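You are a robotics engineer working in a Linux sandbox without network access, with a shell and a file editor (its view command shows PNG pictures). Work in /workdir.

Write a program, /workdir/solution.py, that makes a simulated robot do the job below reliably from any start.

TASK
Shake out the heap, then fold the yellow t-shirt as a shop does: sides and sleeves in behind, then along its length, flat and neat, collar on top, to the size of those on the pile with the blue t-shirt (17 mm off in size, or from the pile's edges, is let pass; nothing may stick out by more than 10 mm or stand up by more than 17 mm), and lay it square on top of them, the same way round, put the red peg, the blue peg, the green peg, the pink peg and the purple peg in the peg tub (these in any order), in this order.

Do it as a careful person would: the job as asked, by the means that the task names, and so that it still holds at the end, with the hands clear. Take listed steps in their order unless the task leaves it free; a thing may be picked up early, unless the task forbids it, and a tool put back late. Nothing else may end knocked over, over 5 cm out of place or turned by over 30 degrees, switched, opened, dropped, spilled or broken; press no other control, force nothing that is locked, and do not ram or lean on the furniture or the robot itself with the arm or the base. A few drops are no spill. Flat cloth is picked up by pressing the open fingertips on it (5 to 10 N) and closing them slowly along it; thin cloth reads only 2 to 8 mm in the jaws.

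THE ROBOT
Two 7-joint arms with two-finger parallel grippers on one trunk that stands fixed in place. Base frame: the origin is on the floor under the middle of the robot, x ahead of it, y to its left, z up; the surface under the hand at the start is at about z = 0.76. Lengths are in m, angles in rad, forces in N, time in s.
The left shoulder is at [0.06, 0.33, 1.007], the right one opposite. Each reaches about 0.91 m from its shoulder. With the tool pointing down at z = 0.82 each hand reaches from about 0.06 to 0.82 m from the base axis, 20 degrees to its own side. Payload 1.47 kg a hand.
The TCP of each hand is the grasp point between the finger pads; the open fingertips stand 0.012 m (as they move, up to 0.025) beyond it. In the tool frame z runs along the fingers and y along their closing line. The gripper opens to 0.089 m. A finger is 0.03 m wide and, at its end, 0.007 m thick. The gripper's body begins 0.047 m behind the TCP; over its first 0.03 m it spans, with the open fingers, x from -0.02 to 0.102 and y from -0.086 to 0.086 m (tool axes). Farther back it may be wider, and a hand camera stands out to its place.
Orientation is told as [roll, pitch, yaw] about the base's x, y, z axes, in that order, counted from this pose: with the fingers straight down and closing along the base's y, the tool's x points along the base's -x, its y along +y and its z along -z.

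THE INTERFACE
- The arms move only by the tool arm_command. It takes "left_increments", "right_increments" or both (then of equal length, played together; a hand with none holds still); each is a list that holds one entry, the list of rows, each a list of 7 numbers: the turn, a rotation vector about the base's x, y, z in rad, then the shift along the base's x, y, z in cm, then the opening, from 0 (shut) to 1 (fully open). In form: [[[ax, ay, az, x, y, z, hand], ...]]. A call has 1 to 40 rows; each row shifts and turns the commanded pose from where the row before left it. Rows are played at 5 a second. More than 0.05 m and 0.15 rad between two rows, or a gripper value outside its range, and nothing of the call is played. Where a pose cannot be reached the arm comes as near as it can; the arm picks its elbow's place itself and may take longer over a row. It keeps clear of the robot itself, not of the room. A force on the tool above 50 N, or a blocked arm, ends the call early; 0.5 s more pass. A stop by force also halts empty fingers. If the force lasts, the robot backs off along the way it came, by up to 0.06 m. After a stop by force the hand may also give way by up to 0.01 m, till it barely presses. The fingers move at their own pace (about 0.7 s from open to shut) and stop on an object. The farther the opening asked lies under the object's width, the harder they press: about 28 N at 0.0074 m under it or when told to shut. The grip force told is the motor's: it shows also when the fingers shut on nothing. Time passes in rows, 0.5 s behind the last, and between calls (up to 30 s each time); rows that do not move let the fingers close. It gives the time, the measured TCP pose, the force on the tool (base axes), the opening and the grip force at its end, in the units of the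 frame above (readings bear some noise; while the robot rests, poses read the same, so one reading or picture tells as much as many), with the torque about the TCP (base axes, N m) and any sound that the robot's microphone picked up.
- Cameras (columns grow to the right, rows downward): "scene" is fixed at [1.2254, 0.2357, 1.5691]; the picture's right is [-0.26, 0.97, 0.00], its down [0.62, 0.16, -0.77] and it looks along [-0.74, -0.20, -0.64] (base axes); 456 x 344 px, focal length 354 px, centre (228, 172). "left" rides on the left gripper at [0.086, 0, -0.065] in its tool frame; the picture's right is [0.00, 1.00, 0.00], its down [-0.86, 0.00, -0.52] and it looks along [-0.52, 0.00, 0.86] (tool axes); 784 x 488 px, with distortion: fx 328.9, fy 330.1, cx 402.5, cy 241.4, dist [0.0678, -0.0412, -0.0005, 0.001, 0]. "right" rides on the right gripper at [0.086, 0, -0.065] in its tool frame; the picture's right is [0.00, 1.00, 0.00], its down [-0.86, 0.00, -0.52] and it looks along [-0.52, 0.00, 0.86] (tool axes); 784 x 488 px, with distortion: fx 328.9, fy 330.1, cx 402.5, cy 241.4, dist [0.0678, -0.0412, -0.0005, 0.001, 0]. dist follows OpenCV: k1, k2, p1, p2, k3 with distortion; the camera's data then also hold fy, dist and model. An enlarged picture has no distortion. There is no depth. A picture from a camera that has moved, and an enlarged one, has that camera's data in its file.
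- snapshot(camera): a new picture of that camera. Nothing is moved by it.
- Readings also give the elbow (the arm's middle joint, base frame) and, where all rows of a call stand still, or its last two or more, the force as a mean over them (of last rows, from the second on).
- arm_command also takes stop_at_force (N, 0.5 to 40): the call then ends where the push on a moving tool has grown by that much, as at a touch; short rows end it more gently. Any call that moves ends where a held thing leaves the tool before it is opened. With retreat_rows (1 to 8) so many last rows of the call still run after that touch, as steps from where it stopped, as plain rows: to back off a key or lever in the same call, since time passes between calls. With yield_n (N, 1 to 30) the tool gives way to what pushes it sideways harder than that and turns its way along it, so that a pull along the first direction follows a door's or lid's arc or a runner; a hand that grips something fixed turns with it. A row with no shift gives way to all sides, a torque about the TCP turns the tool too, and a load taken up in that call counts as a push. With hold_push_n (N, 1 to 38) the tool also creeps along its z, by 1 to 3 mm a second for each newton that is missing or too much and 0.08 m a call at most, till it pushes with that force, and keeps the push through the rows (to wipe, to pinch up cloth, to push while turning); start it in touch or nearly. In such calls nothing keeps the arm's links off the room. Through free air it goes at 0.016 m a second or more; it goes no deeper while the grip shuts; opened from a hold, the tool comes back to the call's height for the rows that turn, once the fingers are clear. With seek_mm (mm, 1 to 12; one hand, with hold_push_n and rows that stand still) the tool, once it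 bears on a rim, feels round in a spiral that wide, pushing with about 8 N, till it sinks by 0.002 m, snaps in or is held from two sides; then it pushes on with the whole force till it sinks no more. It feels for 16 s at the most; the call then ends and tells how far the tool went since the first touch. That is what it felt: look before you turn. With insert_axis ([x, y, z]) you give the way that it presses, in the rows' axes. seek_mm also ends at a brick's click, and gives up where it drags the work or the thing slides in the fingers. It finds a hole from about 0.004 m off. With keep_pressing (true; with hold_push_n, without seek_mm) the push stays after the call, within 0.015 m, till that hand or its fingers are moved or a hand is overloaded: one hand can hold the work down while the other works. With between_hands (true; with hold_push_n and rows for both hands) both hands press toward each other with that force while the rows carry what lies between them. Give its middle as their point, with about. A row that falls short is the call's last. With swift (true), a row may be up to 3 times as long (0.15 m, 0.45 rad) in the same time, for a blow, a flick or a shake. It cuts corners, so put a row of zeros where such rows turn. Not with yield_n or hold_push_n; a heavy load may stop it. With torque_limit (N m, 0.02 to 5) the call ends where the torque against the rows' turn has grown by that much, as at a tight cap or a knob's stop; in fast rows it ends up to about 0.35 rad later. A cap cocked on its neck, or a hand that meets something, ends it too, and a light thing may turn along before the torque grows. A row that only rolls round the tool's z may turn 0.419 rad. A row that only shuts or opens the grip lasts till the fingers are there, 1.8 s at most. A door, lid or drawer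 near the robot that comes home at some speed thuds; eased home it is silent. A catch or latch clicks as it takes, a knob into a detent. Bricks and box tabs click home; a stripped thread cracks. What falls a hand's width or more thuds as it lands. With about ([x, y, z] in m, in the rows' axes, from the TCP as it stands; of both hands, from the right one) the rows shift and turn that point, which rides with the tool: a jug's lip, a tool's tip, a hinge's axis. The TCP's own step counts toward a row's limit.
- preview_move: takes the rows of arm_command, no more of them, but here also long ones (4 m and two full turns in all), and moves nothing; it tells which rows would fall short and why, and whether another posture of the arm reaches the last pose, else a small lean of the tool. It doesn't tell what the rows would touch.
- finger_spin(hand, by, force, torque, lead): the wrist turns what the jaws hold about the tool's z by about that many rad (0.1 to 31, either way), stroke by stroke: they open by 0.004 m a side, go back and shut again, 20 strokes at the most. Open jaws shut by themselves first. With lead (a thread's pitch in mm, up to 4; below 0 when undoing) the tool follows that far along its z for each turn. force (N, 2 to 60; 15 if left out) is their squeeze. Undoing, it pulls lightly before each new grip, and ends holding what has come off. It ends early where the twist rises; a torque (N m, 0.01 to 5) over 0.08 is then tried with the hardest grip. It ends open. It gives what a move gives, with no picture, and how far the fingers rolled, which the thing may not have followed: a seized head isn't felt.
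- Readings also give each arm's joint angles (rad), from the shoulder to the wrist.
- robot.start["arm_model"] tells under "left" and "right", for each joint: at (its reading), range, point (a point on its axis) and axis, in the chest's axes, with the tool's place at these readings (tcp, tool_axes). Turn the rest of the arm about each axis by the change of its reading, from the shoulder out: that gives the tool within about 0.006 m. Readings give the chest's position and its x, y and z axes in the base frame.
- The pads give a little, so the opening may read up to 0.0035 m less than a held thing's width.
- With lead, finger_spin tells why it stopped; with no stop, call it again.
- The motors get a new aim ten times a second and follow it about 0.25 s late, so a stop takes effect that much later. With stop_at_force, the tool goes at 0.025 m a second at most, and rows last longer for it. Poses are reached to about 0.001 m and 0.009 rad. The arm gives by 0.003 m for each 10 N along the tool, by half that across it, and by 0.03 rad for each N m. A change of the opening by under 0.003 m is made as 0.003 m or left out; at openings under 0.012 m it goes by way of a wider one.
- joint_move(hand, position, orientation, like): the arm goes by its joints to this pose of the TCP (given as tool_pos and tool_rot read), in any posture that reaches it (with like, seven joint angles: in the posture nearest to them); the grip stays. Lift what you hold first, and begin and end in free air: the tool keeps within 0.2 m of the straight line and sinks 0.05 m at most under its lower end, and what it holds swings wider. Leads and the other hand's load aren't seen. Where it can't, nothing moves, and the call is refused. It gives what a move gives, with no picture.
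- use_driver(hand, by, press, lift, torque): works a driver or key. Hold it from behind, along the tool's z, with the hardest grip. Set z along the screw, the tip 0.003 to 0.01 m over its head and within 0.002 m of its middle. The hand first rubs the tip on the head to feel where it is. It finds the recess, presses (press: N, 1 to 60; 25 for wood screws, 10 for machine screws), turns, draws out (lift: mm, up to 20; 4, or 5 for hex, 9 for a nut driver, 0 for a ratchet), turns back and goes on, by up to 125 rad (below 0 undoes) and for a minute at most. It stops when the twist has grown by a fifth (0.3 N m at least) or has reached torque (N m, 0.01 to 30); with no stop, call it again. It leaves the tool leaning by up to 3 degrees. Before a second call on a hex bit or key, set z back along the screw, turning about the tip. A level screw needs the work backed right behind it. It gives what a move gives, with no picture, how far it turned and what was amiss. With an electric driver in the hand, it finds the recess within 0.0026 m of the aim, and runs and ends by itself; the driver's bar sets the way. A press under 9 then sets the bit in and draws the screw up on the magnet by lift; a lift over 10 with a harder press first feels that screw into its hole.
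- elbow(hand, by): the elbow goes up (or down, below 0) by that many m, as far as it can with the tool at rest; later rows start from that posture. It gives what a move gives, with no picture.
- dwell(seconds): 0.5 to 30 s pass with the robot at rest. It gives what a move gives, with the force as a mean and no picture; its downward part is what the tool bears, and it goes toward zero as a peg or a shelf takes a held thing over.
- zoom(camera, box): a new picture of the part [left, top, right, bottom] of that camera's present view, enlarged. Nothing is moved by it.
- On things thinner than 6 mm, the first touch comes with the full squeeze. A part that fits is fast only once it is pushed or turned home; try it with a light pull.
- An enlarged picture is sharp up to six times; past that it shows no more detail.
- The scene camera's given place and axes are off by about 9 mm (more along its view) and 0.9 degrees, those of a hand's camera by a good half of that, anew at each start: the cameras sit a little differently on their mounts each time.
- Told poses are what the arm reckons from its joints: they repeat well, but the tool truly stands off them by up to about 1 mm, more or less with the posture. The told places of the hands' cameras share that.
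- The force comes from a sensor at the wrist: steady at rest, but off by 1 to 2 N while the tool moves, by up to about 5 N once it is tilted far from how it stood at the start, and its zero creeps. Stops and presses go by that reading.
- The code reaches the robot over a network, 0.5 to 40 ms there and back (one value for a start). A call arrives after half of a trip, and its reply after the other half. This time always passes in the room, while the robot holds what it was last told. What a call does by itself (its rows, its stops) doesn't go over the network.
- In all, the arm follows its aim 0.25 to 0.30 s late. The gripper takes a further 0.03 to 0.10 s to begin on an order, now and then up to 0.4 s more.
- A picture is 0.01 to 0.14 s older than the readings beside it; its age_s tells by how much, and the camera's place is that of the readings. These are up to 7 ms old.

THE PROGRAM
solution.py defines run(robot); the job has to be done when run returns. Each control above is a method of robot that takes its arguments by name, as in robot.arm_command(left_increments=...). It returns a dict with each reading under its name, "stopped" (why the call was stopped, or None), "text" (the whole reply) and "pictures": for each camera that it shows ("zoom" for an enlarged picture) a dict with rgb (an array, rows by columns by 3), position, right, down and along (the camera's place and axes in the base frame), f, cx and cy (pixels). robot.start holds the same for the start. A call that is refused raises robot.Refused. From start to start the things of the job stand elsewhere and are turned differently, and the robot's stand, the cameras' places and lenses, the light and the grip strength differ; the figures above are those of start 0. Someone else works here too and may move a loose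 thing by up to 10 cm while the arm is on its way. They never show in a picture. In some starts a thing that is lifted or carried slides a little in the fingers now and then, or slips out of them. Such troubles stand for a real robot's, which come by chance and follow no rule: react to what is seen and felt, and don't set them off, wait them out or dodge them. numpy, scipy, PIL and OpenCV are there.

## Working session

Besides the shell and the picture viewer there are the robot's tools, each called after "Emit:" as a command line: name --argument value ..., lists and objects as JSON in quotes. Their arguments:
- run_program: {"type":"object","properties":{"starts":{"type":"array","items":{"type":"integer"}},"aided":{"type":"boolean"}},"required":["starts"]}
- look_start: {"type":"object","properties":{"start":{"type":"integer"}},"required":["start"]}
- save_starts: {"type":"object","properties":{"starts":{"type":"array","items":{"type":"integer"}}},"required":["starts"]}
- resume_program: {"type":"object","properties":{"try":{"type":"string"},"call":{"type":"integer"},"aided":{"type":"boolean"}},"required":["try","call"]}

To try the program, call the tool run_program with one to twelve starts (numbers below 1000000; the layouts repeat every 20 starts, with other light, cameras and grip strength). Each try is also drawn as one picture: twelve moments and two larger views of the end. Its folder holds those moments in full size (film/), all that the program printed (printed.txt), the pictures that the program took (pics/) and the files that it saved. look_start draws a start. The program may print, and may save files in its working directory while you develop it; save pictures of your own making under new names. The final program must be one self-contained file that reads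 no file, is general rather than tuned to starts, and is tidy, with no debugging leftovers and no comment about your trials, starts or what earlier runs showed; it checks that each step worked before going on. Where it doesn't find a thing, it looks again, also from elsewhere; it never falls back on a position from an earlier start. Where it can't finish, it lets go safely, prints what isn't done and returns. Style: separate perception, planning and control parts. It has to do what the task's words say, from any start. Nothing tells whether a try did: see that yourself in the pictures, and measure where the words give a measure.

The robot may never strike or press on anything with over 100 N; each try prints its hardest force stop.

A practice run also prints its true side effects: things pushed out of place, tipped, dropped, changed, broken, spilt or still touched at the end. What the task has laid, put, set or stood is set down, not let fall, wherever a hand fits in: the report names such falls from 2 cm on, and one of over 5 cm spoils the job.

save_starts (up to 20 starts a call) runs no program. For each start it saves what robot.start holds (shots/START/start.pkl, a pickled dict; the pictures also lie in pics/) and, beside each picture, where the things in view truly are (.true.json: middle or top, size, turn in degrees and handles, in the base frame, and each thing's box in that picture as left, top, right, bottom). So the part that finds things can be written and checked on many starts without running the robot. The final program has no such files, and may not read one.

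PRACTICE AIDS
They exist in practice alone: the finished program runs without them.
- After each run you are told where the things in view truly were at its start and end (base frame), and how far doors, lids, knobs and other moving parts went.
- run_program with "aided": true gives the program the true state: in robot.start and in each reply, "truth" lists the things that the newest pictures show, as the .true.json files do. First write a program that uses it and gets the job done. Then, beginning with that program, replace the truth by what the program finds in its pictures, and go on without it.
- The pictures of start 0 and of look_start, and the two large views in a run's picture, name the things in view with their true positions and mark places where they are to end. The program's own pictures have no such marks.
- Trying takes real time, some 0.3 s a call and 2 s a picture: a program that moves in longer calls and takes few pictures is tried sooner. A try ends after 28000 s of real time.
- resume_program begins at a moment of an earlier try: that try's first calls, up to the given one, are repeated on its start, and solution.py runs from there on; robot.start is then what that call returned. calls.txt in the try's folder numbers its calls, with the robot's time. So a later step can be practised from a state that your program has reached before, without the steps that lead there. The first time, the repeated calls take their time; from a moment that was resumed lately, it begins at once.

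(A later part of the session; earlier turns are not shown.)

```bash
cd /workdir && cat src/d_plan.py src/e_plan.py
```

```text
# ---------------------------------------------------------------- planning: poses
# A pose is a vector: TCP (3), lean as a rotation vector (3), unwrapped yaw (1), finger gap (1).

Pinch = namedtuple('Pinch', 'pose shift')


def azimuth(hand, position):
    return bearing(np.asarray(position)[:2] - SHOULDER[hand][:2])


def free_yaw(hand, position):
    """The yaw in the middle of the wrist's range: the camera faces away from the shoulder."""
    return azimuth(hand, position) + 180 * SIDE[hand]


def make_pose(position, yaw, gap, tilt=0.0, toward=0.0):
    """The fingers lean by tilt from straight down toward a bearing."""
    return np.r_[position, np.radians(tilt) * heading(toward - 90), 0.0, np.radians(yaw), gap]


def turned_pose(position, turn, near_yaw, gap):
    """The pose for a rotation from straight down, with its yaw unwrapped toward a given one."""
    down = vec(0, 0, -1)
    along = turn.apply(down)
    lean = unit(np.cross(down, along)) * np.arccos(np.clip(along @ down, -1, 1))
    yaw = nearest_angle((Rotation.from_rotvec(-lean) * turn).as_rotvec()[2], near_yaw, 2 * np.pi)
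    return np.r_[position, lean, yaw, gap]


def tool_axes(pose):
    return (Rotation.from_rotvec(pose[3:6]) * Rotation.from_euler('z', pose[6])).as_matrix() @ TOOL_DOWN


def altered(pose, shift=(0, 0, 0), gap=None):
    return np.r_[pose[:3] + shift, pose[3:7], pose[7] if gap is None else gap]


def finger_length(gap):
    """How far the fingertips stand beyond the TCP."""
    return 0.025 - 0.013 * (gap / FULL_GAP) ** 2


def stretch(hand, pose):
    """The distance from the shoulder to the wrist; the arm is straight at 0.649."""
    along = tool_axes(pose)[:, 2]
    flange = pose[:3] - 0.247 * along - SHOULDER[hand]
    return norm(flange - 0.076 * unit(flange - (flange @ along) * along))


def reaching(hand, position, yaw, gap, toward=None, limit=0.615, tilts=range(0, 86)):
    """The most upright pose at a position that the arm reaches with ease."""
    toward = azimuth(hand, position) if toward is None else toward
    poses = []
    for tilt in tilts:
        poses.append(make_pose(position, yaw, gap, tilt, toward))
        if stretch(hand, poses[-1]) <= limit:
            return poses[-1]
    return min(poses, key=lambda pose: stretch(hand, pose))


def camera_pose(camera, yaw, tilt=CAMERA_TILT, gap=FULL_GAP):
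    """The pose that puts the hand's camera at a point; with the default tilt it looks straight down."""
    pose = make_pose(camera, yaw, gap, tilt, yaw + 180)
    return altered(pose, -tool_axes(pose) @ CAMERA_MOUNT)


def touching(centre, z, yaw, gap, tilt, toward):
    """The pose with both fingertips on a surface about a point; leaning fingers touch with a corner."""
    pose = make_pose(vec(*centre, z + 0.013 * np.sin(np.radians(tilt))), yaw, gap, tilt, toward)
    return altered(pose, -tool_axes(pose)[:, 2] * finger_length(gap))


def plan_pinch(hand, centre, yaw, gap, z=TABLE_Z, anchor=(0, 0)):
    """A pinch about a point, as upright and as near to a yaw as the reach allows.

    With an anchor, the finger that lies in that direction stays put and the other does all the travel.
    """
    options = itertools.product((0, 15, -15, 30, -30, 45, -45), range(36))
    for skew, tilt in sorted(options, key=lambda option: 0.4 * abs(option[0]) + option[1]):
        toward = nearest_angle(yaw + skew, azimuth(hand, centre), 180)
        pose = touching(centre + 0.008 * min(1, tilt / 10) * heading(toward), z, yaw + skew, gap, tilt, toward)
        if stretch(hand, altered(pose, (0, 0, 0.02))) <= 0.635:
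            return Pinch(pose, vec(*anchor, 0) * (gap - 0.004) / 2)
    raise Trouble(f'the {hand} hand cannot reach the cloth')


class LineHold:
    """Both hands hold the ends of a line on the cloth, the fingers closing across it.

    The line's angle is the bearing from the right hand to the left one.
    """

    def __init__(self, ends, final_centre, final_angle):
        self.set_ends(ends)
        places = [(self.centre, self.angle), (final_centre, final_angle)]

        def cost(twists):
            strain = max(abs(angle + twist - free_yaw(hand, self.tip(hand, centre, angle)))
                         for hand, twist in zip(HANDS, twists) for centre, angle in places)
            cameras_meet = self.span < 0.25 and twists[0] % 360 == 0 and twists[1] % 360 != 0
            return strain + 500 * cameras_meet

        self.twist = dict(zip(HANDS, min(itertools.product(range(-540, 541, 180), repeat=2), key=cost)))

    def set_ends(self, ends):
        self.ends = ends
        self.centre = (ends['left'] + ends['right']) / 2
        self.span = norm(ends['left'] - ends['right'])
        self.angle = nearest_angle(bearing(ends['left'] - ends['right']), 90)

    def tip(self, hand, centre, angle):
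        return centre + SIDE[hand] * self.span / 2 * heading(angle)

    def pinches(self, gap, anchor):
        return {hand: plan_pinch(hand, self.ends[hand], self.angle + self.twist[hand], gap, anchor=anchor)
                for hand in HANDS}

    def poses(self, centre, angle, z):
        """The hands with their fingertips on the line, each leaning as little as its reach allows.

        They lean about the line where that helps enough, since any other lean wrinkles the cloth.
        """
        poses = {}
        for hand in HANDS:
            tip = vec(*self.tip(hand, centre, angle), z)
            outward = azimuth(hand, tip)
            toward = np.clip(nearest_angle(angle + 90, outward, 180), outward - 33, outward + 33)
            for tilt in range(76):
                pose = make_pose(tip, angle + self.twist[hand], 0, tilt, toward)
                poses[hand] = altered(pose, -tool_axes(pose)[:, 2] * finger_length(0))
                if stretch(hand, poses[hand]) <= 0.625:
                    break
        return poses

    def path(self, stations):
        """Waypoints for both hands through stations of (centre, angle, fingertip height)."""
        fine = [vec(*stations[0][0], *stations[0][1:])]
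        for centre, angle, z in stations[1:]:
            first, last = fine[-1], vec(*centre, angle, z)
            count = int(max(abs(last[2] - first[2]) / 15, norm((last - first)[[0, 1, 3]]) / 0.12)) + 1
            fine += [first + (last - first) * (i + 1) / count for i in range(count)]
        pairs = [self.poses(station[:2], station[2], station[3]) for station in fine]
        return {hand: [pair[hand] for pair in pairs] for hand in HANDS}


class CloseHold(LineHold):
    """A hold on a short line: the cameras face outward and the hands lean apart.

    They keep that lean and only swing about the line, so that the cloth between them stays straight.
    """

    def __init__(self, ends):
        self.set_ends(ends)
        self.twist = {'left': 180, 'right': -360}
        self.splay = np.degrees(np.arcsin(max(0.0, 0.14 - self.span) / 0.18))
        self.least_pitch = 0

    def inward(self, hand, angle):
        return angle + 90 + 90 * SIDE[hand]

    def pinches(self, gap, anchor):
        poses = {hand: touching(self.ends[hand], TABLE_Z, self.angle + self.twist[hand], gap, self.splay,
                                self.inward(hand, self.angle)) for hand in HANDS}
        note('   close', self.splay, [round(stretch(hand, altered(pose, (0, 0, 0.02))), 3) for hand, pose in poses.items()])
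        if max(stretch(hand, altered(pose, (0, 0, 0.02))) for hand, pose in poses.items()) > 0.645:
            raise Trouble('the hands cannot reach the cloth side by side')
        return {hand: Pinch(pose, np.zeros(3)) for hand, pose in poses.items()}

    def poses(self, centre, angle, z):
        for pitch in range(self.least_pitch, 76):
            poses = {}
            for hand in HANDS:
                yaw = np.radians(angle + self.twist[hand])
                turn = (Rotation.from_rotvec(np.radians(-pitch) * vec(*heading(angle), 0))
                        * Rotation.from_rotvec(np.radians(self.splay) * vec(*heading(self.inward(hand, angle) - 90), 0))
                        * Rotation.from_euler('z', yaw))
                pose = turned_pose(vec(*self.tip(hand, centre, angle), z), turn, yaw, 0)
                poses[hand] = altered(pose, -tool_axes(pose)[:, 2] * finger_length(0))
            if max(stretch(hand, pose) for hand, pose in poses.items()) <= 0.63:
                break
        return poses


def interpolate(starts, waypoints, step, turn):
    """Rows of poses that take each hand through its waypoints, the hands keeping time."""
    rows = {hand: [] for hand in waypoints}
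    current = {hand: starts[hand] for hand in waypoints}
    for targets in zip(*waypoints.values()):
        changes = {hand: target - current[hand] for hand, target in zip(waypoints, targets)}
        count = max(max(norm(c[:3]) / step, (norm(c[3:6]) + abs(c[6])) / turn) for c in changes.values())
        count = max(1, int(np.ceil(count - 1e-6)))
        for hand, change in changes.items():
            rows[hand] += [altered(current[hand] + change * (i + 1) / count, gap=current[hand][7] + change[7])
                           for i in range(count)]
            current[hand] = rows[hand][-1]
    return rows


def hover(hand, pose, height):
    """A pose above another, drawn toward the shoulder if the arm would be overstretched."""
    above = altered(pose, (0, 0, height))
    while stretch(hand, above) > 0.635:
        above[:2] -= 0.003 * heading(azimuth(hand, above))
    return above



# ---------------------------------------------------------------- planning: the t-shirt

Lay = namedtuple('Lay', 'end angle way')


def awkwardness(ends):
    """How hard it is for the hands to take two points: too far to reach, or one hand under the other arm."""
    cost = 0.0
    for hand, other in (HANDS, HANDS[::-1]):
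        arm = ends[other] - SHOULDER[other][:2]
        offset = ends[hand] - SHOULDER[other][:2]
        clearance = norm(offset - arm * np.clip(offset @ arm / (arm @ arm), 0, 1))
        reach = norm(ends[hand] - SHOULDER[hand][:2])
        cost += max(0.0, 0.22 - clearance) + max(0.0, reach - 0.72) * 0.6 + max(0.0, reach - 0.8) * 3
    return cost + max(0.0, ends['right'][1] - ends['left'][1]) * 0.5


def share_out(first, second):
    """Gives two points to the two hands."""
    return min(({'left': first, 'right': second}, {'left': second, 'right': first}), key=awkwardness)


def handiest(holds):
    """Of some pairs of ends, the one that the hands take most easily, if they can take any."""
    return min((ends for ends in holds if awkwardness(ends) < 0.16), key=awkwardness, default=None)


def plan_lay(edge, limit, forward, width, angle):
    """Where to end trailing the shirt sideways, collar to the left, as near as the free part of the table lets it lie.

    The shirt trails behind the hands by its width, which go away from the robot if forward is 1.
    """
    way = forward * heading(angle - 90)
    body = [(0.228, 0.0), (0.228, width - 0.18), (0.1, width), (-0.205, width - 0.08), (-0.205, 0.0)]
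    offsets = np.array([along * heading(angle) - behind * way for along, behind in body])
    x = max(0.004 - offsets[:, 0].min(), 0.07)
    return Lay(vec(edge + x, limit - offsets[:, 1].min()), angle, way)


def hem_corner(cloth, frame, sign):
    return cloth.within(cloth.extreme(frame.down + 0.8 * sign * frame.across), 0.028)


def plan_hem_hold(cloth, frame):
    return handiest([share_out(*(hem_corner(cloth, frame, sign) for sign in (1, -1)))])


def side_ends(cloth, frame, sign):
    """A shoulder for the left hand, and the hem corner below it for the right.

    Where the side is short, its hem is tucked in; it is then taken higher up, so that the hem can fall free.
    """
    shoulder = np.array([frame.at(s, sign * t) for t in (0.1, 0.085, 0.07, 0.055) for s in np.arange(0.03, 0.1, 0.002)])
    shoulder = shoulder[cloth.depth_at(shoulder) > 0.018]
    low = hem_corner(cloth, frame, sign)
    s, t = frame.of(low)
    if not len(shoulder) or s < 0.24 or sign * t < 0:
        return None
    if np.hypot(s, t) < 0.385:
        flank = frame.at(max(s - 0.07, 0.235), sign * np.arange(0.2, 0.03, -0.002))
        low = next(iter(flank[cloth.depth_at(flank) > 0.02]), low)
    return {'left': shoulder[0], 'right': low}


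def plan_side_hold(cloth, frame, signs):
    """The ends of the first of some sides that the hands can take."""
    holds = (side_ends(cloth, frame, sign) for sign in signs)
    return next((ends for ends in holds if ends and handiest([ends])), None)


def plan_corner_hold(cloth):
    """The corner that has trailed farthest behind the shirt, with one of the ends that it was held by."""
    near, right, left = (cloth.within(cloth.extreme(way), 0.028) for way in ((-1, 0), (0.3, -1), (0.3, 1)))
    for ends in ({'left': near, 'right': right}, {'left': left, 'right': near}):
        if norm(ends['left'] - ends['right']) > 0.2 and handiest([ends]):
            return ends
    return None


def strip_widths(pile):
    """How wide to fold the shirt at the shoulders and at the hem; both ends spread when it is laid on the pile."""
    return pile.width - vec(VAR['shoulder'], VAR['hem'])


def plan_first_fold(collar, sides, widths):
    """The ends of the line along which a side that lies spread out is folded in, and the way to that side."""
    shoulder, hem = widths / 2 + 0.003
    options = [({'left': collar.frame.at(0.048, side.sign * (collar.half_width - NECK_HALF + shoulder)),
                 'right': side.frame.at(BODY_LENGTH - 0.022, side.sign * hem)},
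                side.sign * side.frame.across) for side in sides if side.clean]
    return min((option for option in options if handiest(option[:1])), key=lambda option: awkwardness(option[0]),
               default=None)


def plan_second_fold(cloth, collar, sides, widths):
    """The same for the other side, measured from the first fold; None unless that fold is straight and in place."""
    for side in sides:
        hem = side.frame.at(BODY_LENGTH, 0)
        frame = Frame(collar.frame.origin, hem - collar.frame.origin)
        length = norm(hem - frame.origin)
        line, waver = fit_edge(cloth, frame, -side.sign, 0.06, length - 0.025)
        places = vec(0.048, length - 0.022)
        folds = -side.sign * np.polyval(line, places)
        note('   half', side.clean, side.error, 'length', length, 'folds', folds, 'want', widths / 2, 'waver', waver)
        if side.clean and waver < 0.009 and np.all(np.abs(folds - widths / 2) < (0.013, 0.019)):
            return dict(zip(HANDS, frame.at(places, side.sign * (widths - folds)))), side.sign * frame.across
    return None


def plan_length_fold(cloth, collar, pile):
    """The ends of the line across the folded strip; None unless the strip is straight and as wide as planned."""
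    strip = fit_panel(cloth, cloth.centre - collar.frame.origin)
    off_centre = strip.frame.of(collar.frame.origin)[1]

    def edges(s):
        return vec(*(np.polyval(fit_edge(cloth, strip.frame, -SIDE[hand], s - 0.03, s + 0.03)[0], s) for hand in HANDS))

    s = pile.length + 0.016
    widths = vec(*(np.ptp(edges(place)) for place in (0.07, s, strip.length - 0.05)))
    note('   strip', strip.length, strip.width, widths, strip_widths(pile), strip.waver, off_centre)
    if (strip.width > pile.width + 0.008 or widths[:2].min() < pile.width - 0.034 or strip.waver > 0.011
            or abs(strip.length - BODY_LENGTH) > 0.035 or abs(off_centre) > 0.016):
        return None
    return {hand: strip.frame.at(s, t + VAR['inset'] * SIDE[hand]) for hand, t in zip(HANDS, edges(s))}


def plan_pick_up(cloth, frame, laid, turn):
    """A point to lift the shirt by: a sleeve if its frame is known, else a tip that stands out.

    A shirt that has been laid out is not taken again by the ends that it was held by.
    """
    if frame:
        ways = [sign * frame.across - 0.3 * frame.down for sign in (1, -1)]
    else:
        ways = [heading(angle) for angle in (range(140, 221, 20) if laid else range(0, 360, 20))]
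    tips = [cloth.extreme(way) for way in ways]
    tips = [tip for tip in tips if norm(tip - SHOULDER['left'][:2]) < 0.76] or tips
    tips.sort(key=lambda tip: tip[0] if laid else -norm(tip - cloth.centre))
    apart = [tip for tip in tips if norm(tip - tips[0]) > 0.1]
    return cloth.within(apart[0] if turn % 2 and apart else tips[0], 0.022)


def misfit_on_pile(cloth, pile):
    """By how much the shirt's outline passes each edge of the pile: collar, fold and the two sides."""
    s, t = pile.frame.of(cloth.outline)
    return vec(-s.min(), s.max() - pile.length, t.max() - pile.width / 2, -t.min() - pile.width / 2)


# ---------------------------------------------------------------- planning: the pegs


def peg_pose(centre, angle, z, gap):
    """The right hand's pose with its fingertips at a height, closing across a peg."""
    return reaching('right', vec(*centre, z + finger_length(gap)), nearest_angle(angle, -115, 180), gap, limit=0.63)


def is_in_tub(tub, point):
    return np.abs(Frame(tub.centre, heading(tub.angle)).of(point)).max() < tub.width / 2


def place_in_tub(tub, count):
    """Where the next peg goes, and which way it lies: three side by side, the others on top."""
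    angle = nearest_angle(tub.angle, 90, 90)
    return tub.centre + (-0.025, 0.025, 0.0, -0.012, 0.012)[count % 5] * heading(angle - 90), angle
```

```bash
cd /workdir && cat src/f_move.py src/g_look.py src/i_pegs.py; cat dev/states.py dev/idx.py dev/stereo.py
```

```text
# ---------------------------------------------------------------- control


class Arms:
    """Moves the two hands between poses, and raises Trouble when a move does not end as planned."""

    def __init__(self, robot):
        self.robot = robot
        self.reading = dict(robot.start)
        self.pose = {}
        self.mount = {camera: np.zeros(6) for camera in (*HANDS, 'scene')}
        self.white = {camera: np.ones(3) for camera in self.mount}
        for hand in HANDS:
            position = self.reading[f'{hand}_tool_pos']
            yaw = free_yaw(hand, position) + SIDE[hand] * np.degrees(self.reading[f'{hand}_joint angles'][6])
            shut = self.reading[f'{hand}_gripper_force'] > 5
            self.pose[hand] = make_pose(position, yaw, 0.0 if shut else self.gap(hand))
        self._read(self.reading)

    def _read(self, reply):
        self.reading.update(reply)
        for hand, before in self.pose.items():
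            turn = Rotation.from_euler('xyz', self.reading[f'{hand}_tool_rot'])
            self.pose[hand] = turned_pose(self.reading[f'{hand}_tool_pos'], turn, before[6], before[7])

    def gap(self, hand):
        return self.reading[f'{hand}_finger_gap']

    def fingertips(self, hand):
        return self.pose[hand][:3] + tool_axes(self.pose[hand])[:, 2] * finger_length(self.gap(hand))

    def holds(self, hand):
        return self.pose[hand][7] == 0 and self.gap(hand) > 0.0009

    def tension(self):
        """The pull between the two hands."""
        way = unit(self.pose['left'][:3] - self.pose['right'][:3])
        return (vec(*self.reading['right_ft_force']) - self.reading['left_ft_force']) @ way / 2

    def check_hold(self, hands=HANDS):
        for hand in hands:
            if not self.holds(hand):
                raise Trouble(f'the {hand} hand is empty')

    def play(self, rows, **options):
        """Plays rows of poses; returns why they were stopped, if they were."""
        for first in range(0, len(next(iter(rows.values()))), 40):
            increments, goals = {}, {}
            for hand, poses in rows.items():
                poses = [self.pose[hand]] + poses[first:first + 40]
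                increments[f'{hand}_increments'] = [[
                    [*Rotation.from_matrix(tool_axes(b) @ tool_axes(a).T).as_rotvec().round(6).tolist(),
                     *((b - a)[:3] * 100).round(5).tolist(), float(np.clip(b[7] / FULL_GAP, 0, 1))]
                    for a, b in zip(poses, poses[1:])]]
                goals[hand] = poses[-1]
            try:
                reply = self.robot.arm_command(**increments, **options)
            except self.robot.Refused as refusal:
                raise Trouble(f'a move was refused: {refusal}')
            for hand, goal in goals.items():
                self.pose[hand] = np.r_[goal[:6], (self.pose[hand][6] + goal[6]) / 2, goal[7]]
            self._read(reply)
            if reply['stopped']:
                return reply['stopped']
        return None

    def move(self, step=0.045, turn=0.14, settle=0, **waypoints):
        """Takes the named hands through their waypoints together."""
        waypoints = {hand: w if isinstance(w, list) else [w] for hand, w in waypoints.items()}
        for _ in range(2):
            rows = interpolate(self.pose, waypoints, step, turn)
            stopped = self.play({hand: poses + poses[-1:] * settle for hand, poses in rows.items()})
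            if stopped:
                raise Trouble(stopped)
            short = [hand for hand, w in waypoints.items() if norm(self.pose[hand][:3] - w[-1][:3]) > 0.008]
            if not short:
                return
            for hand in short:
                self.raise_elbow(hand, always=True)
            waypoints = {hand: w[-1:] for hand, w in waypoints.items()}
        raise Trouble(f'the {short[0]} hand fell short of its goal')

    def raise_elbow(self, hand, always=False):
        """Brings an elbow that has drifted sideways back up, where the joints have most room."""
        if always or abs(self.reading[f'{hand}_joint angles'][2]) > 0.4:
            try:
                self._read(self.robot.elbow(hand=hand, by=0.2))
            except self.robot.Refused:
                pass

    def take_posture(self, hand, pose, elbow, wrist):
        """Goes to a pose by the joints, with the elbow up and both it and the wrist bent about as given."""
        angles = Rotation.from_matrix(tool_axes(pose) @ TOOL_DOWN).as_euler('xyz')
        roll = SIDE[hand] * (pose[6] - np.radians(free_yaw(hand, pose)))
        posture = [-SIDE[hand] * np.radians(azimuth(hand, pose)), -0.3, 0.0, elbow, 0.0, wrist, roll]
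        try:
            reply = self.robot.joint_move(hand=hand, position=pose[:3].tolist(), orientation=angles.tolist(),
                                          like=[float(angle) for angle in posture])
            self.pose[hand][6] = pose[6]
            self._read(reply)
        except self.robot.Refused as refusal:
            note('joint_move refused', refusal)
        self.move(**{hand: pose})

    def level_wrist(self, hand, pose):
        self.take_posture(hand, pose, 2.6, -0.7)

    def straighten(self, hand):
        """Brings an arm that is high over the table back to its plain posture."""
        self.raise_elbow(hand)
        joints = self.reading[f'{hand}_joint angles']
        if abs(joints[2]) > 1.0 or abs(joints[4]) > 1.3:
            self.take_posture(hand, self.pose[hand].copy(), 2.3, 1.0)

    def shot(self, camera):
        return self.robot.snapshot(camera=camera)['pictures'][camera]

    def picture(self, camera):
        return Picture(self.shot(camera), self.mount[camera], self.white[camera])

    def touch_down(self, hand, depth):
        """Lowers a hand gently until it meets something; tells whether it did."""
        rows = interpolate(self.pose, {hand: [altered(self.pose[hand], (0, 0, -depth))]}, 0.004, 0.1)
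        return bool(self.play(rows, stop_at_force=4))

    def pinch(self, pinches, clearance=0.06):
        """Presses the fingertips on the cloth and draws them together along it."""
        self.move(**{hand: [hover(hand, p.pose, clearance), altered(p.pose, (0, 0, 0.008))]
                     for hand, p in pinches.items()})
        count = max(int((p.pose[7] - 0.0125) / 0.0045) for p in pinches.values()) + 1
        rows = {}
        for hand, p in pinches.items():
            start = self.pose[hand]
            rows[hand] = [start] * 4
            for gap in [*np.linspace(start[7], 0.0125, count + 1)[1:], 0.0]:
                share = 1 - gap / start[7]
                rows[hand].append(altered(start, (p.shift + (0, 0, 0.001)) * share, gap))
        stopped = self.play(rows, hold_push_n=7)
        if stopped:
            raise Trouble(stopped)
        for hand in pinches:
            if self.gap(hand) < 0.0017:
                raise Trouble(f'the {hand} hand missed the cloth')

    def shake(self):
        rows = {hand: [altered(self.pose[hand], (0, 0, -dip)) for dip in (0.07, 0.07, 0, 0) * 2]
                for hand in HANDS}
        stopped = self.play(rows, swift=True)
        if stopped:
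            raise Trouble(stopped)

    def release(self, away, hands=HANDS, gap=0.03):
        """Opens the hands so that only the finger on the side away from the cloth moves, and lifts them off."""
        rows = {}
        for hand in hands:
            start = self.pose[hand]
            opening = [altered(start, vec(*away, 0) * (g - 0.005) / 2, g) for g in (0.014, 0.022, gap, gap)]
            back = -tool_axes(start)[:, 2]
            rows[hand] = opening + [altered(opening[-1], back * rise) for rise in (0.015, 0.035, 0.06)]
        stopped = self.play(rows)
        if stopped:
            raise Trouble(stopped)


# ---------------------------------------------------------------- the job: looking round


class Lookout:
    """Takes the cameras to where they see the table, and keeps what holds for the whole job."""

    def __init__(self, arms):
        self.arms = arms
        self.edge = None
        self.limit = None
        self.pile_level = None

    def survey(self):
        """Views the table from several places, to calibrate the hand cameras and find the room to work in."""
        arms = self.arms
        spots = {'left': [(0.42, 0.30, 0.47), (0.60, 0.22, 0.36), (0.45, 0.20, 0.50)],
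                 'right': [(0.45, -0.28, 0.47), (0.60, -0.17, 0.36), (0.45, -0.20, 0.50)]}
        start = dict(arms.pose)
        shots = {hand: [arms.shot(hand)] for hand in HANDS}
        arms.move(**{hand: altered(start[hand], (0, 0, max(0, 1.15 - start[hand][2])), FULL_GAP) for hand in HANDS})
        for index, (share, tilt) in enumerate(((0.5, 31), (0.75, 15), (1.0, 31))):
            poses = {}
            for hand in HANDS:
                x, y, height = spots[hand][index]
                yaw = (1 - share) * np.degrees(start[hand][6]) + share * 180 * SIDE[hand]
                poses[hand] = camera_pose(vec(x, y, TABLE_Z + height), yaw, tilt)
            arms.move(settle=1, **poses)
            for hand in HANDS:
                shots[hand].append(arms.shot(hand))
                arms.raise_elbow(hand)
        for hand in HANDS:
            arms.mount[hand] = calibrate_mount(shots[hand])
            arms.white[hand] = table_white(shots[hand][-1], vec(*spots[hand][-1][:2]))
        arms.white['scene'] = table_white(arms.robot.start['pictures']['scene'], vec(0.52, 0.15))
        self.edge = find_table_edge(Picture(shots['left'][1], arms.mount['left'], arms.white['left']))
        picture = Picture(shots['right'][-1], arms.mount['right'], arms.white['right'])
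        self.limit = find_free_limit(picture, self.edge)
        centre = find_blue_shirt(picture, self.edge, TABLE_Z + 0.03).centre
        pictures = [self.view_from('right', centre + (-0.03, dy), 0.33) for dy in (-0.06, 0.06)]
        self.pile_level = find_pile_level(pictures, self.edge)

    def view_from(self, hand, spot, height):
        """A picture straight down from over a spot."""
        self.arms.move(settle=1, **{hand: self.way_up(hand, spot, height)})
        return self.arms.picture(hand)

    def way_up(self, hand, spot, height, tilt=CAMERA_TILT):
        pose = self.arms.pose[hand]
        return [hover(hand, pose, max(0.0, TABLE_Z + 0.15 - pose[2])),
                camera_pose(vec(*spot, TABLE_Z + height), 180 * SIDE[hand], tilt)]

    def stand_clear(self, left_y=None):
        """Lifts both hands to where they look down on the table."""
        left_y = self.limit + 0.22 if left_y is None else left_y
        self.arms.move(settle=1, left=self.way_up('left', vec(self.edge + 0.25, left_y), 0.545, 22),
                       right=self.way_up('right', vec(self.edge + 0.14, -0.22), 0.5))
        for hand in HANDS:
            self.arms.straighten(hand)

    def cloth(self, z, left_y=None):
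        """The yellow shirt from above; where it is not before the left arm, it is looked for to either side."""
        for y in (left_y, 0.45, 0.1):
            self.stand_clear(y)
            try:
                return find_cloth(self.arms.picture('left'), self.edge, z)
            except Trouble:
                pass
        return find_cloth(self.arms.picture('right'), self.edge, z)

    def pile(self):
        """The pile, seen from close above it."""
        rough = find_blue_shirt(self.view_from('right', vec(self.edge + 0.14, -0.22), 0.5), self.edge, self.pile_level)
        return find_pile(self.view_from('right', rough.centre - (0.02, 0), 0.36), self.edge, self.pile_level)


# ---------------------------------------------------------------- the job: the pegs


class PegJob:
    """Puts the pegs in the tub with the right hand."""

    def __init__(self, arms, look):
        self.arms, self.look = arms, look
        self.stowed = set()

    def run(self):
        """Returns the colours of the pegs that are not in the tub."""
        spots = [(0.3, -0.24), (0.3, -0.1), (0.2, -0.33), (0.33, -0.3)]
        for attempt in range(8):
            x, y = spots[attempt % len(spots)]
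            try:
                picture = self.look.view_from('right', vec(self.look.edge + x, y), 0.45)
                tub = find_tub(picture, self.look.edge)
                loose = {name: peg for name, peg in find_pegs(picture, self.look.edge).items()
                         if not is_in_tub(tub, peg.centre)}
                self.stowed |= {name for name in PEG_HUES if shows_in_tub(picture, tub, name)}
                self.stowed -= set(loose)
                note('PEGS', list(loose), self.stowed, tub)
                if self.stowed == set(PEG_HUES):
                    break
                for name, peg in loose.items():
                    self.take(name, peg)
                    tub = self.stow(name, tub)
            except Trouble as trouble:
                note('TROUBLE', trouble)
                self.let_go()
        return sorted(set(PEG_HUES) - self.stowed)

    def take(self, name, peg):
        arms = self.arms
        for _ in range(3):
            arms.move(settle=1, right=peg_pose(peg.centre, peg.angle, TABLE_Z + 0.1, 0.04))
            aimed, peg = peg, find_pegs(arms.picture('right'), self.look.edge).get(name)
            note('peg', name, aimed, peg)
            if peg is None:
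                raise Trouble(f'the {name} peg is not where it was')
            if norm(peg.centre - aimed.centre) < 0.02:
                break
        arms.move(right=peg_pose(peg.centre, peg.angle, TABLE_Z + 0.03, 0.04))
        arms.touch_down('right', 0.033)
        note('touch', arms.fingertips('right'))
        above = altered(arms.pose['right'], (0, 0, 0.0035))
        arms.move(right=[above, altered(above, gap=0.0)])
        note('gap', arms.gap('right'))
        arms.move(right=hover('right', arms.pose['right'], 0.1))
        if arms.gap('right') < 0.007:
            raise Trouble(f'the {name} peg is not in the hand')

    def stow(self, name, tub):
        """Sets the held peg down in the tub; returns the tub as it was last seen."""
        arms = self.arms
        for _ in range(3):
            arms.move(settle=1, right=peg_pose(tub.centre, 90, TABLE_Z + 0.13, 0.0))
            aimed, tub = tub, find_tub(arms.picture('right'), self.look.edge)
            note('tub', aimed, tub)
            if norm(tub.centre - aimed.centre) < 0.015:
                break
        arms.check_hold(['right'])
        spot, angle = place_in_tub(tub, len(self.stowed))
        arms.move(right=[peg_pose(spot, angle, TABLE_Z + height, 0.0) for height in (0.09, TUB_HEIGHT + 0.012)])
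        arms.touch_down('right', TUB_HEIGHT + 0.012)
        note('set', arms.fingertips('right'), arms.gap('right'))
        if arms.fingertips('right')[2] > TABLE_Z + TUB_HEIGHT - 0.006:
            raise Trouble('the way into the tub is blocked')
        loosened = altered(arms.pose['right'], (0, 0, 0.001), arms.gap('right') + 0.01)
        arms.move(right=loosened)
        arms.move(settle=1, right=[altered(loosened, (0, 0, 0.06)), peg_pose(tub.centre, 90, TABLE_Z + 0.13, 0.04)])
        if shows_in_tub(arms.picture('right'), tub, name):
            self.stowed.add(name)
        return tub

    def let_go(self):
        """Sets a peg that is still in the hand down on the table, and lifts the hand."""
        arms = self.arms
        try:
            if arms.holds('right'):
                spot = vec(self.look.edge + 0.25, self.look.limit + 0.03)
                arms.move(right=[hover('right', arms.pose['right'], 0.06), peg_pose(spot, 90, TABLE_Z + 0.13, 0.0),
                                 peg_pose(spot, 90, TABLE_Z + 0.03, 0.0)])
                arms.touch_down('right', 0.033)
            arms.move(right=altered(arms.pose['right'], gap=0.035))
        except Trouble as trouble:
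            note('TROUBLE in let_go', trouble)
import sys; sys.path.insert(0,'/workdir')
from dev.idx import *
from dev.t_collar import *
def states(r):
    """(call, file, state text, following notes) of each look"""
    txt=[l for l in open(r+'/notes.txt') if '   . ' not in l and '   T ' not in l]
    out=[]
    for l in txt:
        m=re.match(r'#(\d+) \[[^\]]*\] +(.*)',l)
        if not m: continue
        if m.group(2).startswith('STATE'): out.append([int(m.group(1)),at(r,int(m.group(1))),m.group(2),[]])
        elif out: out[-1][3].append(m.group(2))
    return out
def edge_of(r): return float(marks(r,'SURVEY')[0][1].split()[1])
def kind(s):
    for l in s[3]:
        if l.startswith('HANG'): return 'shake'
        if l.startswith('TAKE'): return l.split()[1]
    return '-'
def nums(l): return [float(x) for x in re.findall(r'-?\d+\.\d*(?:e-?\d+)?',l)]
def thumb(r,s,k=0.42,y=(-0.12,0.56)):
    e=edge_of(r); c=cloth_of(s[1],e); im=draw(c); ex=''
    for l in s[3]:
        if l.startswith('HANG'): cv2.circle(im,px(c,nums(l)[:2]),9,(255,0,0),3)
        if l.startswith('TAKE'):
            v=nums(l); cv2.circle(im,px(c,v[:2]),9,(255,0,0),3); cv2.circle(im,px(c,v[2:4]),9,(0,0,255),3)
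        if l.startswith('length'): ex=' L%d'%(nums(l)[0]*1000)
    return fin(c,im,f"{r[-3:]}#{s[0]} {kind(s)}{ex}",k,y)
if __name__=='__main__':
    tag=sys.argv[1]; ims=[]; N=int(sys.argv[2])
    for r in runs(tag):
        if len(sys.argv)>3 and r[-3:] not in sys.argv[3:]: continue
        row=[]
        for s in states(r)[:N]:
            try: row.append(thumb(r,s,1900/N/680))
            except S.Trouble as e: print(e)
        ims+=row+[row[0]*0]*(N-len(row))
    save('/tmp/a.png',tile(ims,N,1950))
import sys,re,json,functools; sys.path.insert(0,'/workdir')
from dev.vv import *
@functools.lru_cache(None)
def index(r):
    """call number -> picture file, for snapshots and zooms"""
    calls=[l.split() for l in open(r+'/calls.txt')]
    ns=[int(c[0]) for c in calls if c[3] in ('snapshot','zoom')]
    fs=[f for f in pics(r) if not os.path.basename(f).startswith('000')]
    if len(ns)!=len(fs): print('mismatch',r,len(ns),len(fs))
    return dict(zip(ns,fs))
def marks(r,word):
    return [(int(m.group(1)),m.group(2)) for m in re.finditer(r'#(\d+) \[[^\]]*\] +('+word+r'.*)',open(r+'/notes.txt').read())]
def at(r,n):
    ix=index(r); return ix[max(k for k in ix if k<=n)]
def runs(tag): return sorted(glob.glob(f'/workdir/runs/{tag}_*'))
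import sys; sys.path.insert(0,'/workdir')
from dev.states import *
from scipy import ndimage
def mounts(r):
    v=nums(' '.join(open(r+'/notes.txt').read().split('SURVEY')[1].split('#')[0].split()))
    return {'left':np.array(v[3:9]),'right':np.array(v[9:15])}
def height(ps,lo,hi,zs,step=0.0008,win=9):
    cost=[]
    for z in zs:
        vs=[]
        for p in ps:
            g=np.log(S.TopView(p,lo,hi,z,step).colours[...,:2].sum(-1)+0.05)
            g=cv2.GaussianBlur(g,(0,0),0.9)-cv2.GaussianBlur(g,(0,0),5)
            g/=np.sqrt(cv2.GaussianBlur(g*g,(0,0),5))+2e-3
            vs.append(g)
        cost.append(cv2.GaussianBlur(np.var(vs,0),(0,0),win/2))
    cost=np.array(cost); cost=ndimage.gaussian_filter1d(cost,1,0)
    return zs[cost.argmin(0)],cost.min(0)
def show_height(ps,lo,hi,z0,z1,txt=''):
    zs=np.arange(z0-0.01,z1+0.01,0.001); h,c=height(ps,lo,hi,zs)
    v=S.TopView(ps[-1],lo,hi,(z0+z1)/2,0.0008); m=ndimage.binary_fill_holes(S.is_yellow(v.colours))
    im=cv2.applyColorMap(np.clip((h-z0)/(z1-z0)*255,0,255).astype(np.uint8),cv2.COLORMAP_TURBO)[...,::-1].copy(); im[~m]//=4
    q=np.percentile(h[ndimage.binary_erosion(m,iterations=6)],[5,25,50,75,90,99])
    return lab(im[::-1,::-1],txt+' '+' '.join('%d'%(x*1000) for x in q)),np.ascontiguousarray(np.clip(v.colours*200,0,255).astype(np.uint8)[::-1,::-1]),h
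```

```bash
cd /workdir && rm -f /tmp/a.png && python3 dev/states.py 021 10 147 148 149 150 151 152 2>&1 | tail -3; python3 - <<'E'
from PIL import Image
print(Image.open('/tmp/a.png').size)
E
cat dev/t_collar.py dev/show.py dev/vv.py | head -120
```

```text
(1900, 906)
import sys,time; sys.path.insert(0,'/workdir')
from dev.vv import *
import solution as S
def pic_of(f,mount=np.zeros(6),edge=0.3):
    p=load(f); return S.Picture(p,mount,S.table_white(p,S.vec(edge+0.2,0.2 if 'right' not in os.path.basename(f) else -0.2)))
def cloth_of(f,edge=0.30): return S.find_cloth(pic_of(f,edge=edge),edge)
def draw(c): return np.clip(c.view.colours*200,0,255).astype(np.uint8).copy()
def px(c,p): q=(np.asarray(p)-c.view.low)/c.view.step; return (int(round(q[1])),int(round(q[0])))
def fin(c,im,txt,k=0.55,y=(-0.1,0.6)):
    a=int((y[0]-c.view.low[1])/c.view.step); b=int((y[1]-c.view.low[1])/c.view.step)
    im=cv2.resize(im[::-1,a:b][:,::-1],None,fx=k,fy=k,interpolation=cv2.INTER_AREA); im=np.ascontiguousarray(im)
    for i,t in enumerate(txt.split('\n')): cv2.putText(im,t,(3,14+14*i),0,0.42,(0,0,0),3); cv2.putText(im,t,(3,14+14*i),0,0.42,(0,255,0),1)
    return im
def annotate(f,edge=0.3,k=0.45,c=None):
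    c=c or cloth_of(f,edge); im=draw(c); txt=f"{f.split('/')[-3][:3]}_{f.split('/')[-3][9:]}/{os.path.basename(f)[:3]} a{c.area*1e3:.0f}"
    h=S.find_hem(c)
    if h: cv2.line(im,px(c,h.at(0.43,0.15)),px(c,h.at(0.43,-0.15)),(0,0,255),3)
    if c.area>0.035:
        q=S.find_collar(c); txt+=f"\nn{q.neck_error*1e3:.1f} s{q.shoulder_error[1]*1e3:.1f} {q.shoulder_error[-1]*1e3:.1f} h{q.half_width*1e3:.0f}"
        if q.neck_error<0.0025:
            txt+=' UP' if S.lies_face_up(c,q.frame) else ''
            for a,b in (((0,-q.half_width),(0,q.half_width)),((0,0),(0.1,0))): cv2.line(im,px(c,q.frame.at(*a)),px(c,q.frame.at(*b)),(255,0,0),2)
            for s in (1,-1):
                d=S.find_side(c,q,s)
                if d is not None:
                    cv2.circle(im,px(c,d.tip),6,(255,0,255),2); txt+=f"\n{s}: L{S.norm(d.tip-q.frame.at(0,s*q.half_width))*1e3:.0f} e{d.error*1e3:.1f} {'clean' if d.clean else ''}"
                    if d.clean: cv2.line(im,px(c,q.frame.at(0.048,s*0.095)),px(c,d.frame.at(0.408,s*0.09)),(255,255,255),2)
    return fin(c,im,txt,k)
if __name__=='__main__':
    ims=[]
    for r in sorted(glob.glob('/workdir/runs/0[01]*'))[:24]:
        if r.split('/')[-1][:3] in ('007','010','012','013'): continue
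        for f in overviews(r)[(3 if '014' in r else 0):]:
            try: ims.append(annotate(f,0.2 if '114' in r else 0.3))
            except S.Trouble as e: print(f,e)
    print(len(ims)); save('/tmp/a.png',tile(ims[-30:],6,1900))
import sys,glob,os; sys.path.insert(0,'/workdir/dev')
from util import *
def last(n=1): return sorted(glob.glob('/workdir/runs/*'),key=os.path.getmtime)[-n:]
def pics(run,c='*'): return [f for f in sorted(glob.glob(f'{run}/pics/*_{c}.png'))]
def tile(ims,cols,w=None):
    h=max(i.shape[0] for i in ims); W=max(i.shape[1] for i in ims)
    ims=[cv2.copyMakeBorder(np.ascontiguousarray(i),0,h-i.shape[0],0,W-i.shape[1],cv2.BORDER_CONSTANT) for i in ims]
    while len(ims)%cols: ims.append(ims[0]*0)
    out=np.vstack([np.hstack(ims[i:i+cols]) for i in range(0,len(ims),cols)])
    if w and out.shape[1]>w: out=cv2.resize(out,(w,int(out.shape[0]*w/out.shape[1])),interpolation=cv2.INTER_AREA)
    return out
def lab(im,t):
    im=np.ascontiguousarray(im); cv2.putText(im,t,(40,im.shape[0]-8),0,0.6,(0,0,0),3); cv2.putText(im,t,(40,im.shape[0]-8),0,0.6,(0,255,0),1); return im
def top(f,B=(0.27,0.80,-0.08,0.48,0.001),z=0.762): return lab(grid(ortho(load(f),*B,z=z),*B),f.split('/')[-3][4:]+'/'+os.path.basename(f)[:-4])
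def raw(f,w=560):
    im=load(f)['rgb']; return lab(cv2.resize(im,(w,int(im.shape[0]*w/im.shape[1])),interpolation=cv2.INTER_AREA if w<im.shape[1] else cv2.INTER_CUBIC),os.path.basename(f)[:-4])
import sys; sys.path.insert(0,'/workdir')
from dev.show import *
def overviews(r,cam='left'): return [f for f in pics(r,cam) if load(f)['along'][2]<-0.97 and load(f)['position'][2]>1.05]
def crop(f,box=(130,60,456,344),k=2.0):
    im=load(f)['rgb'][box[1]:box[3],box[0]:box[2]]; return lab(cv2.resize(im,None,fx=k,fy=k,interpolation=cv2.INTER_CUBIC),os.path.basename(f)[:-4])
```

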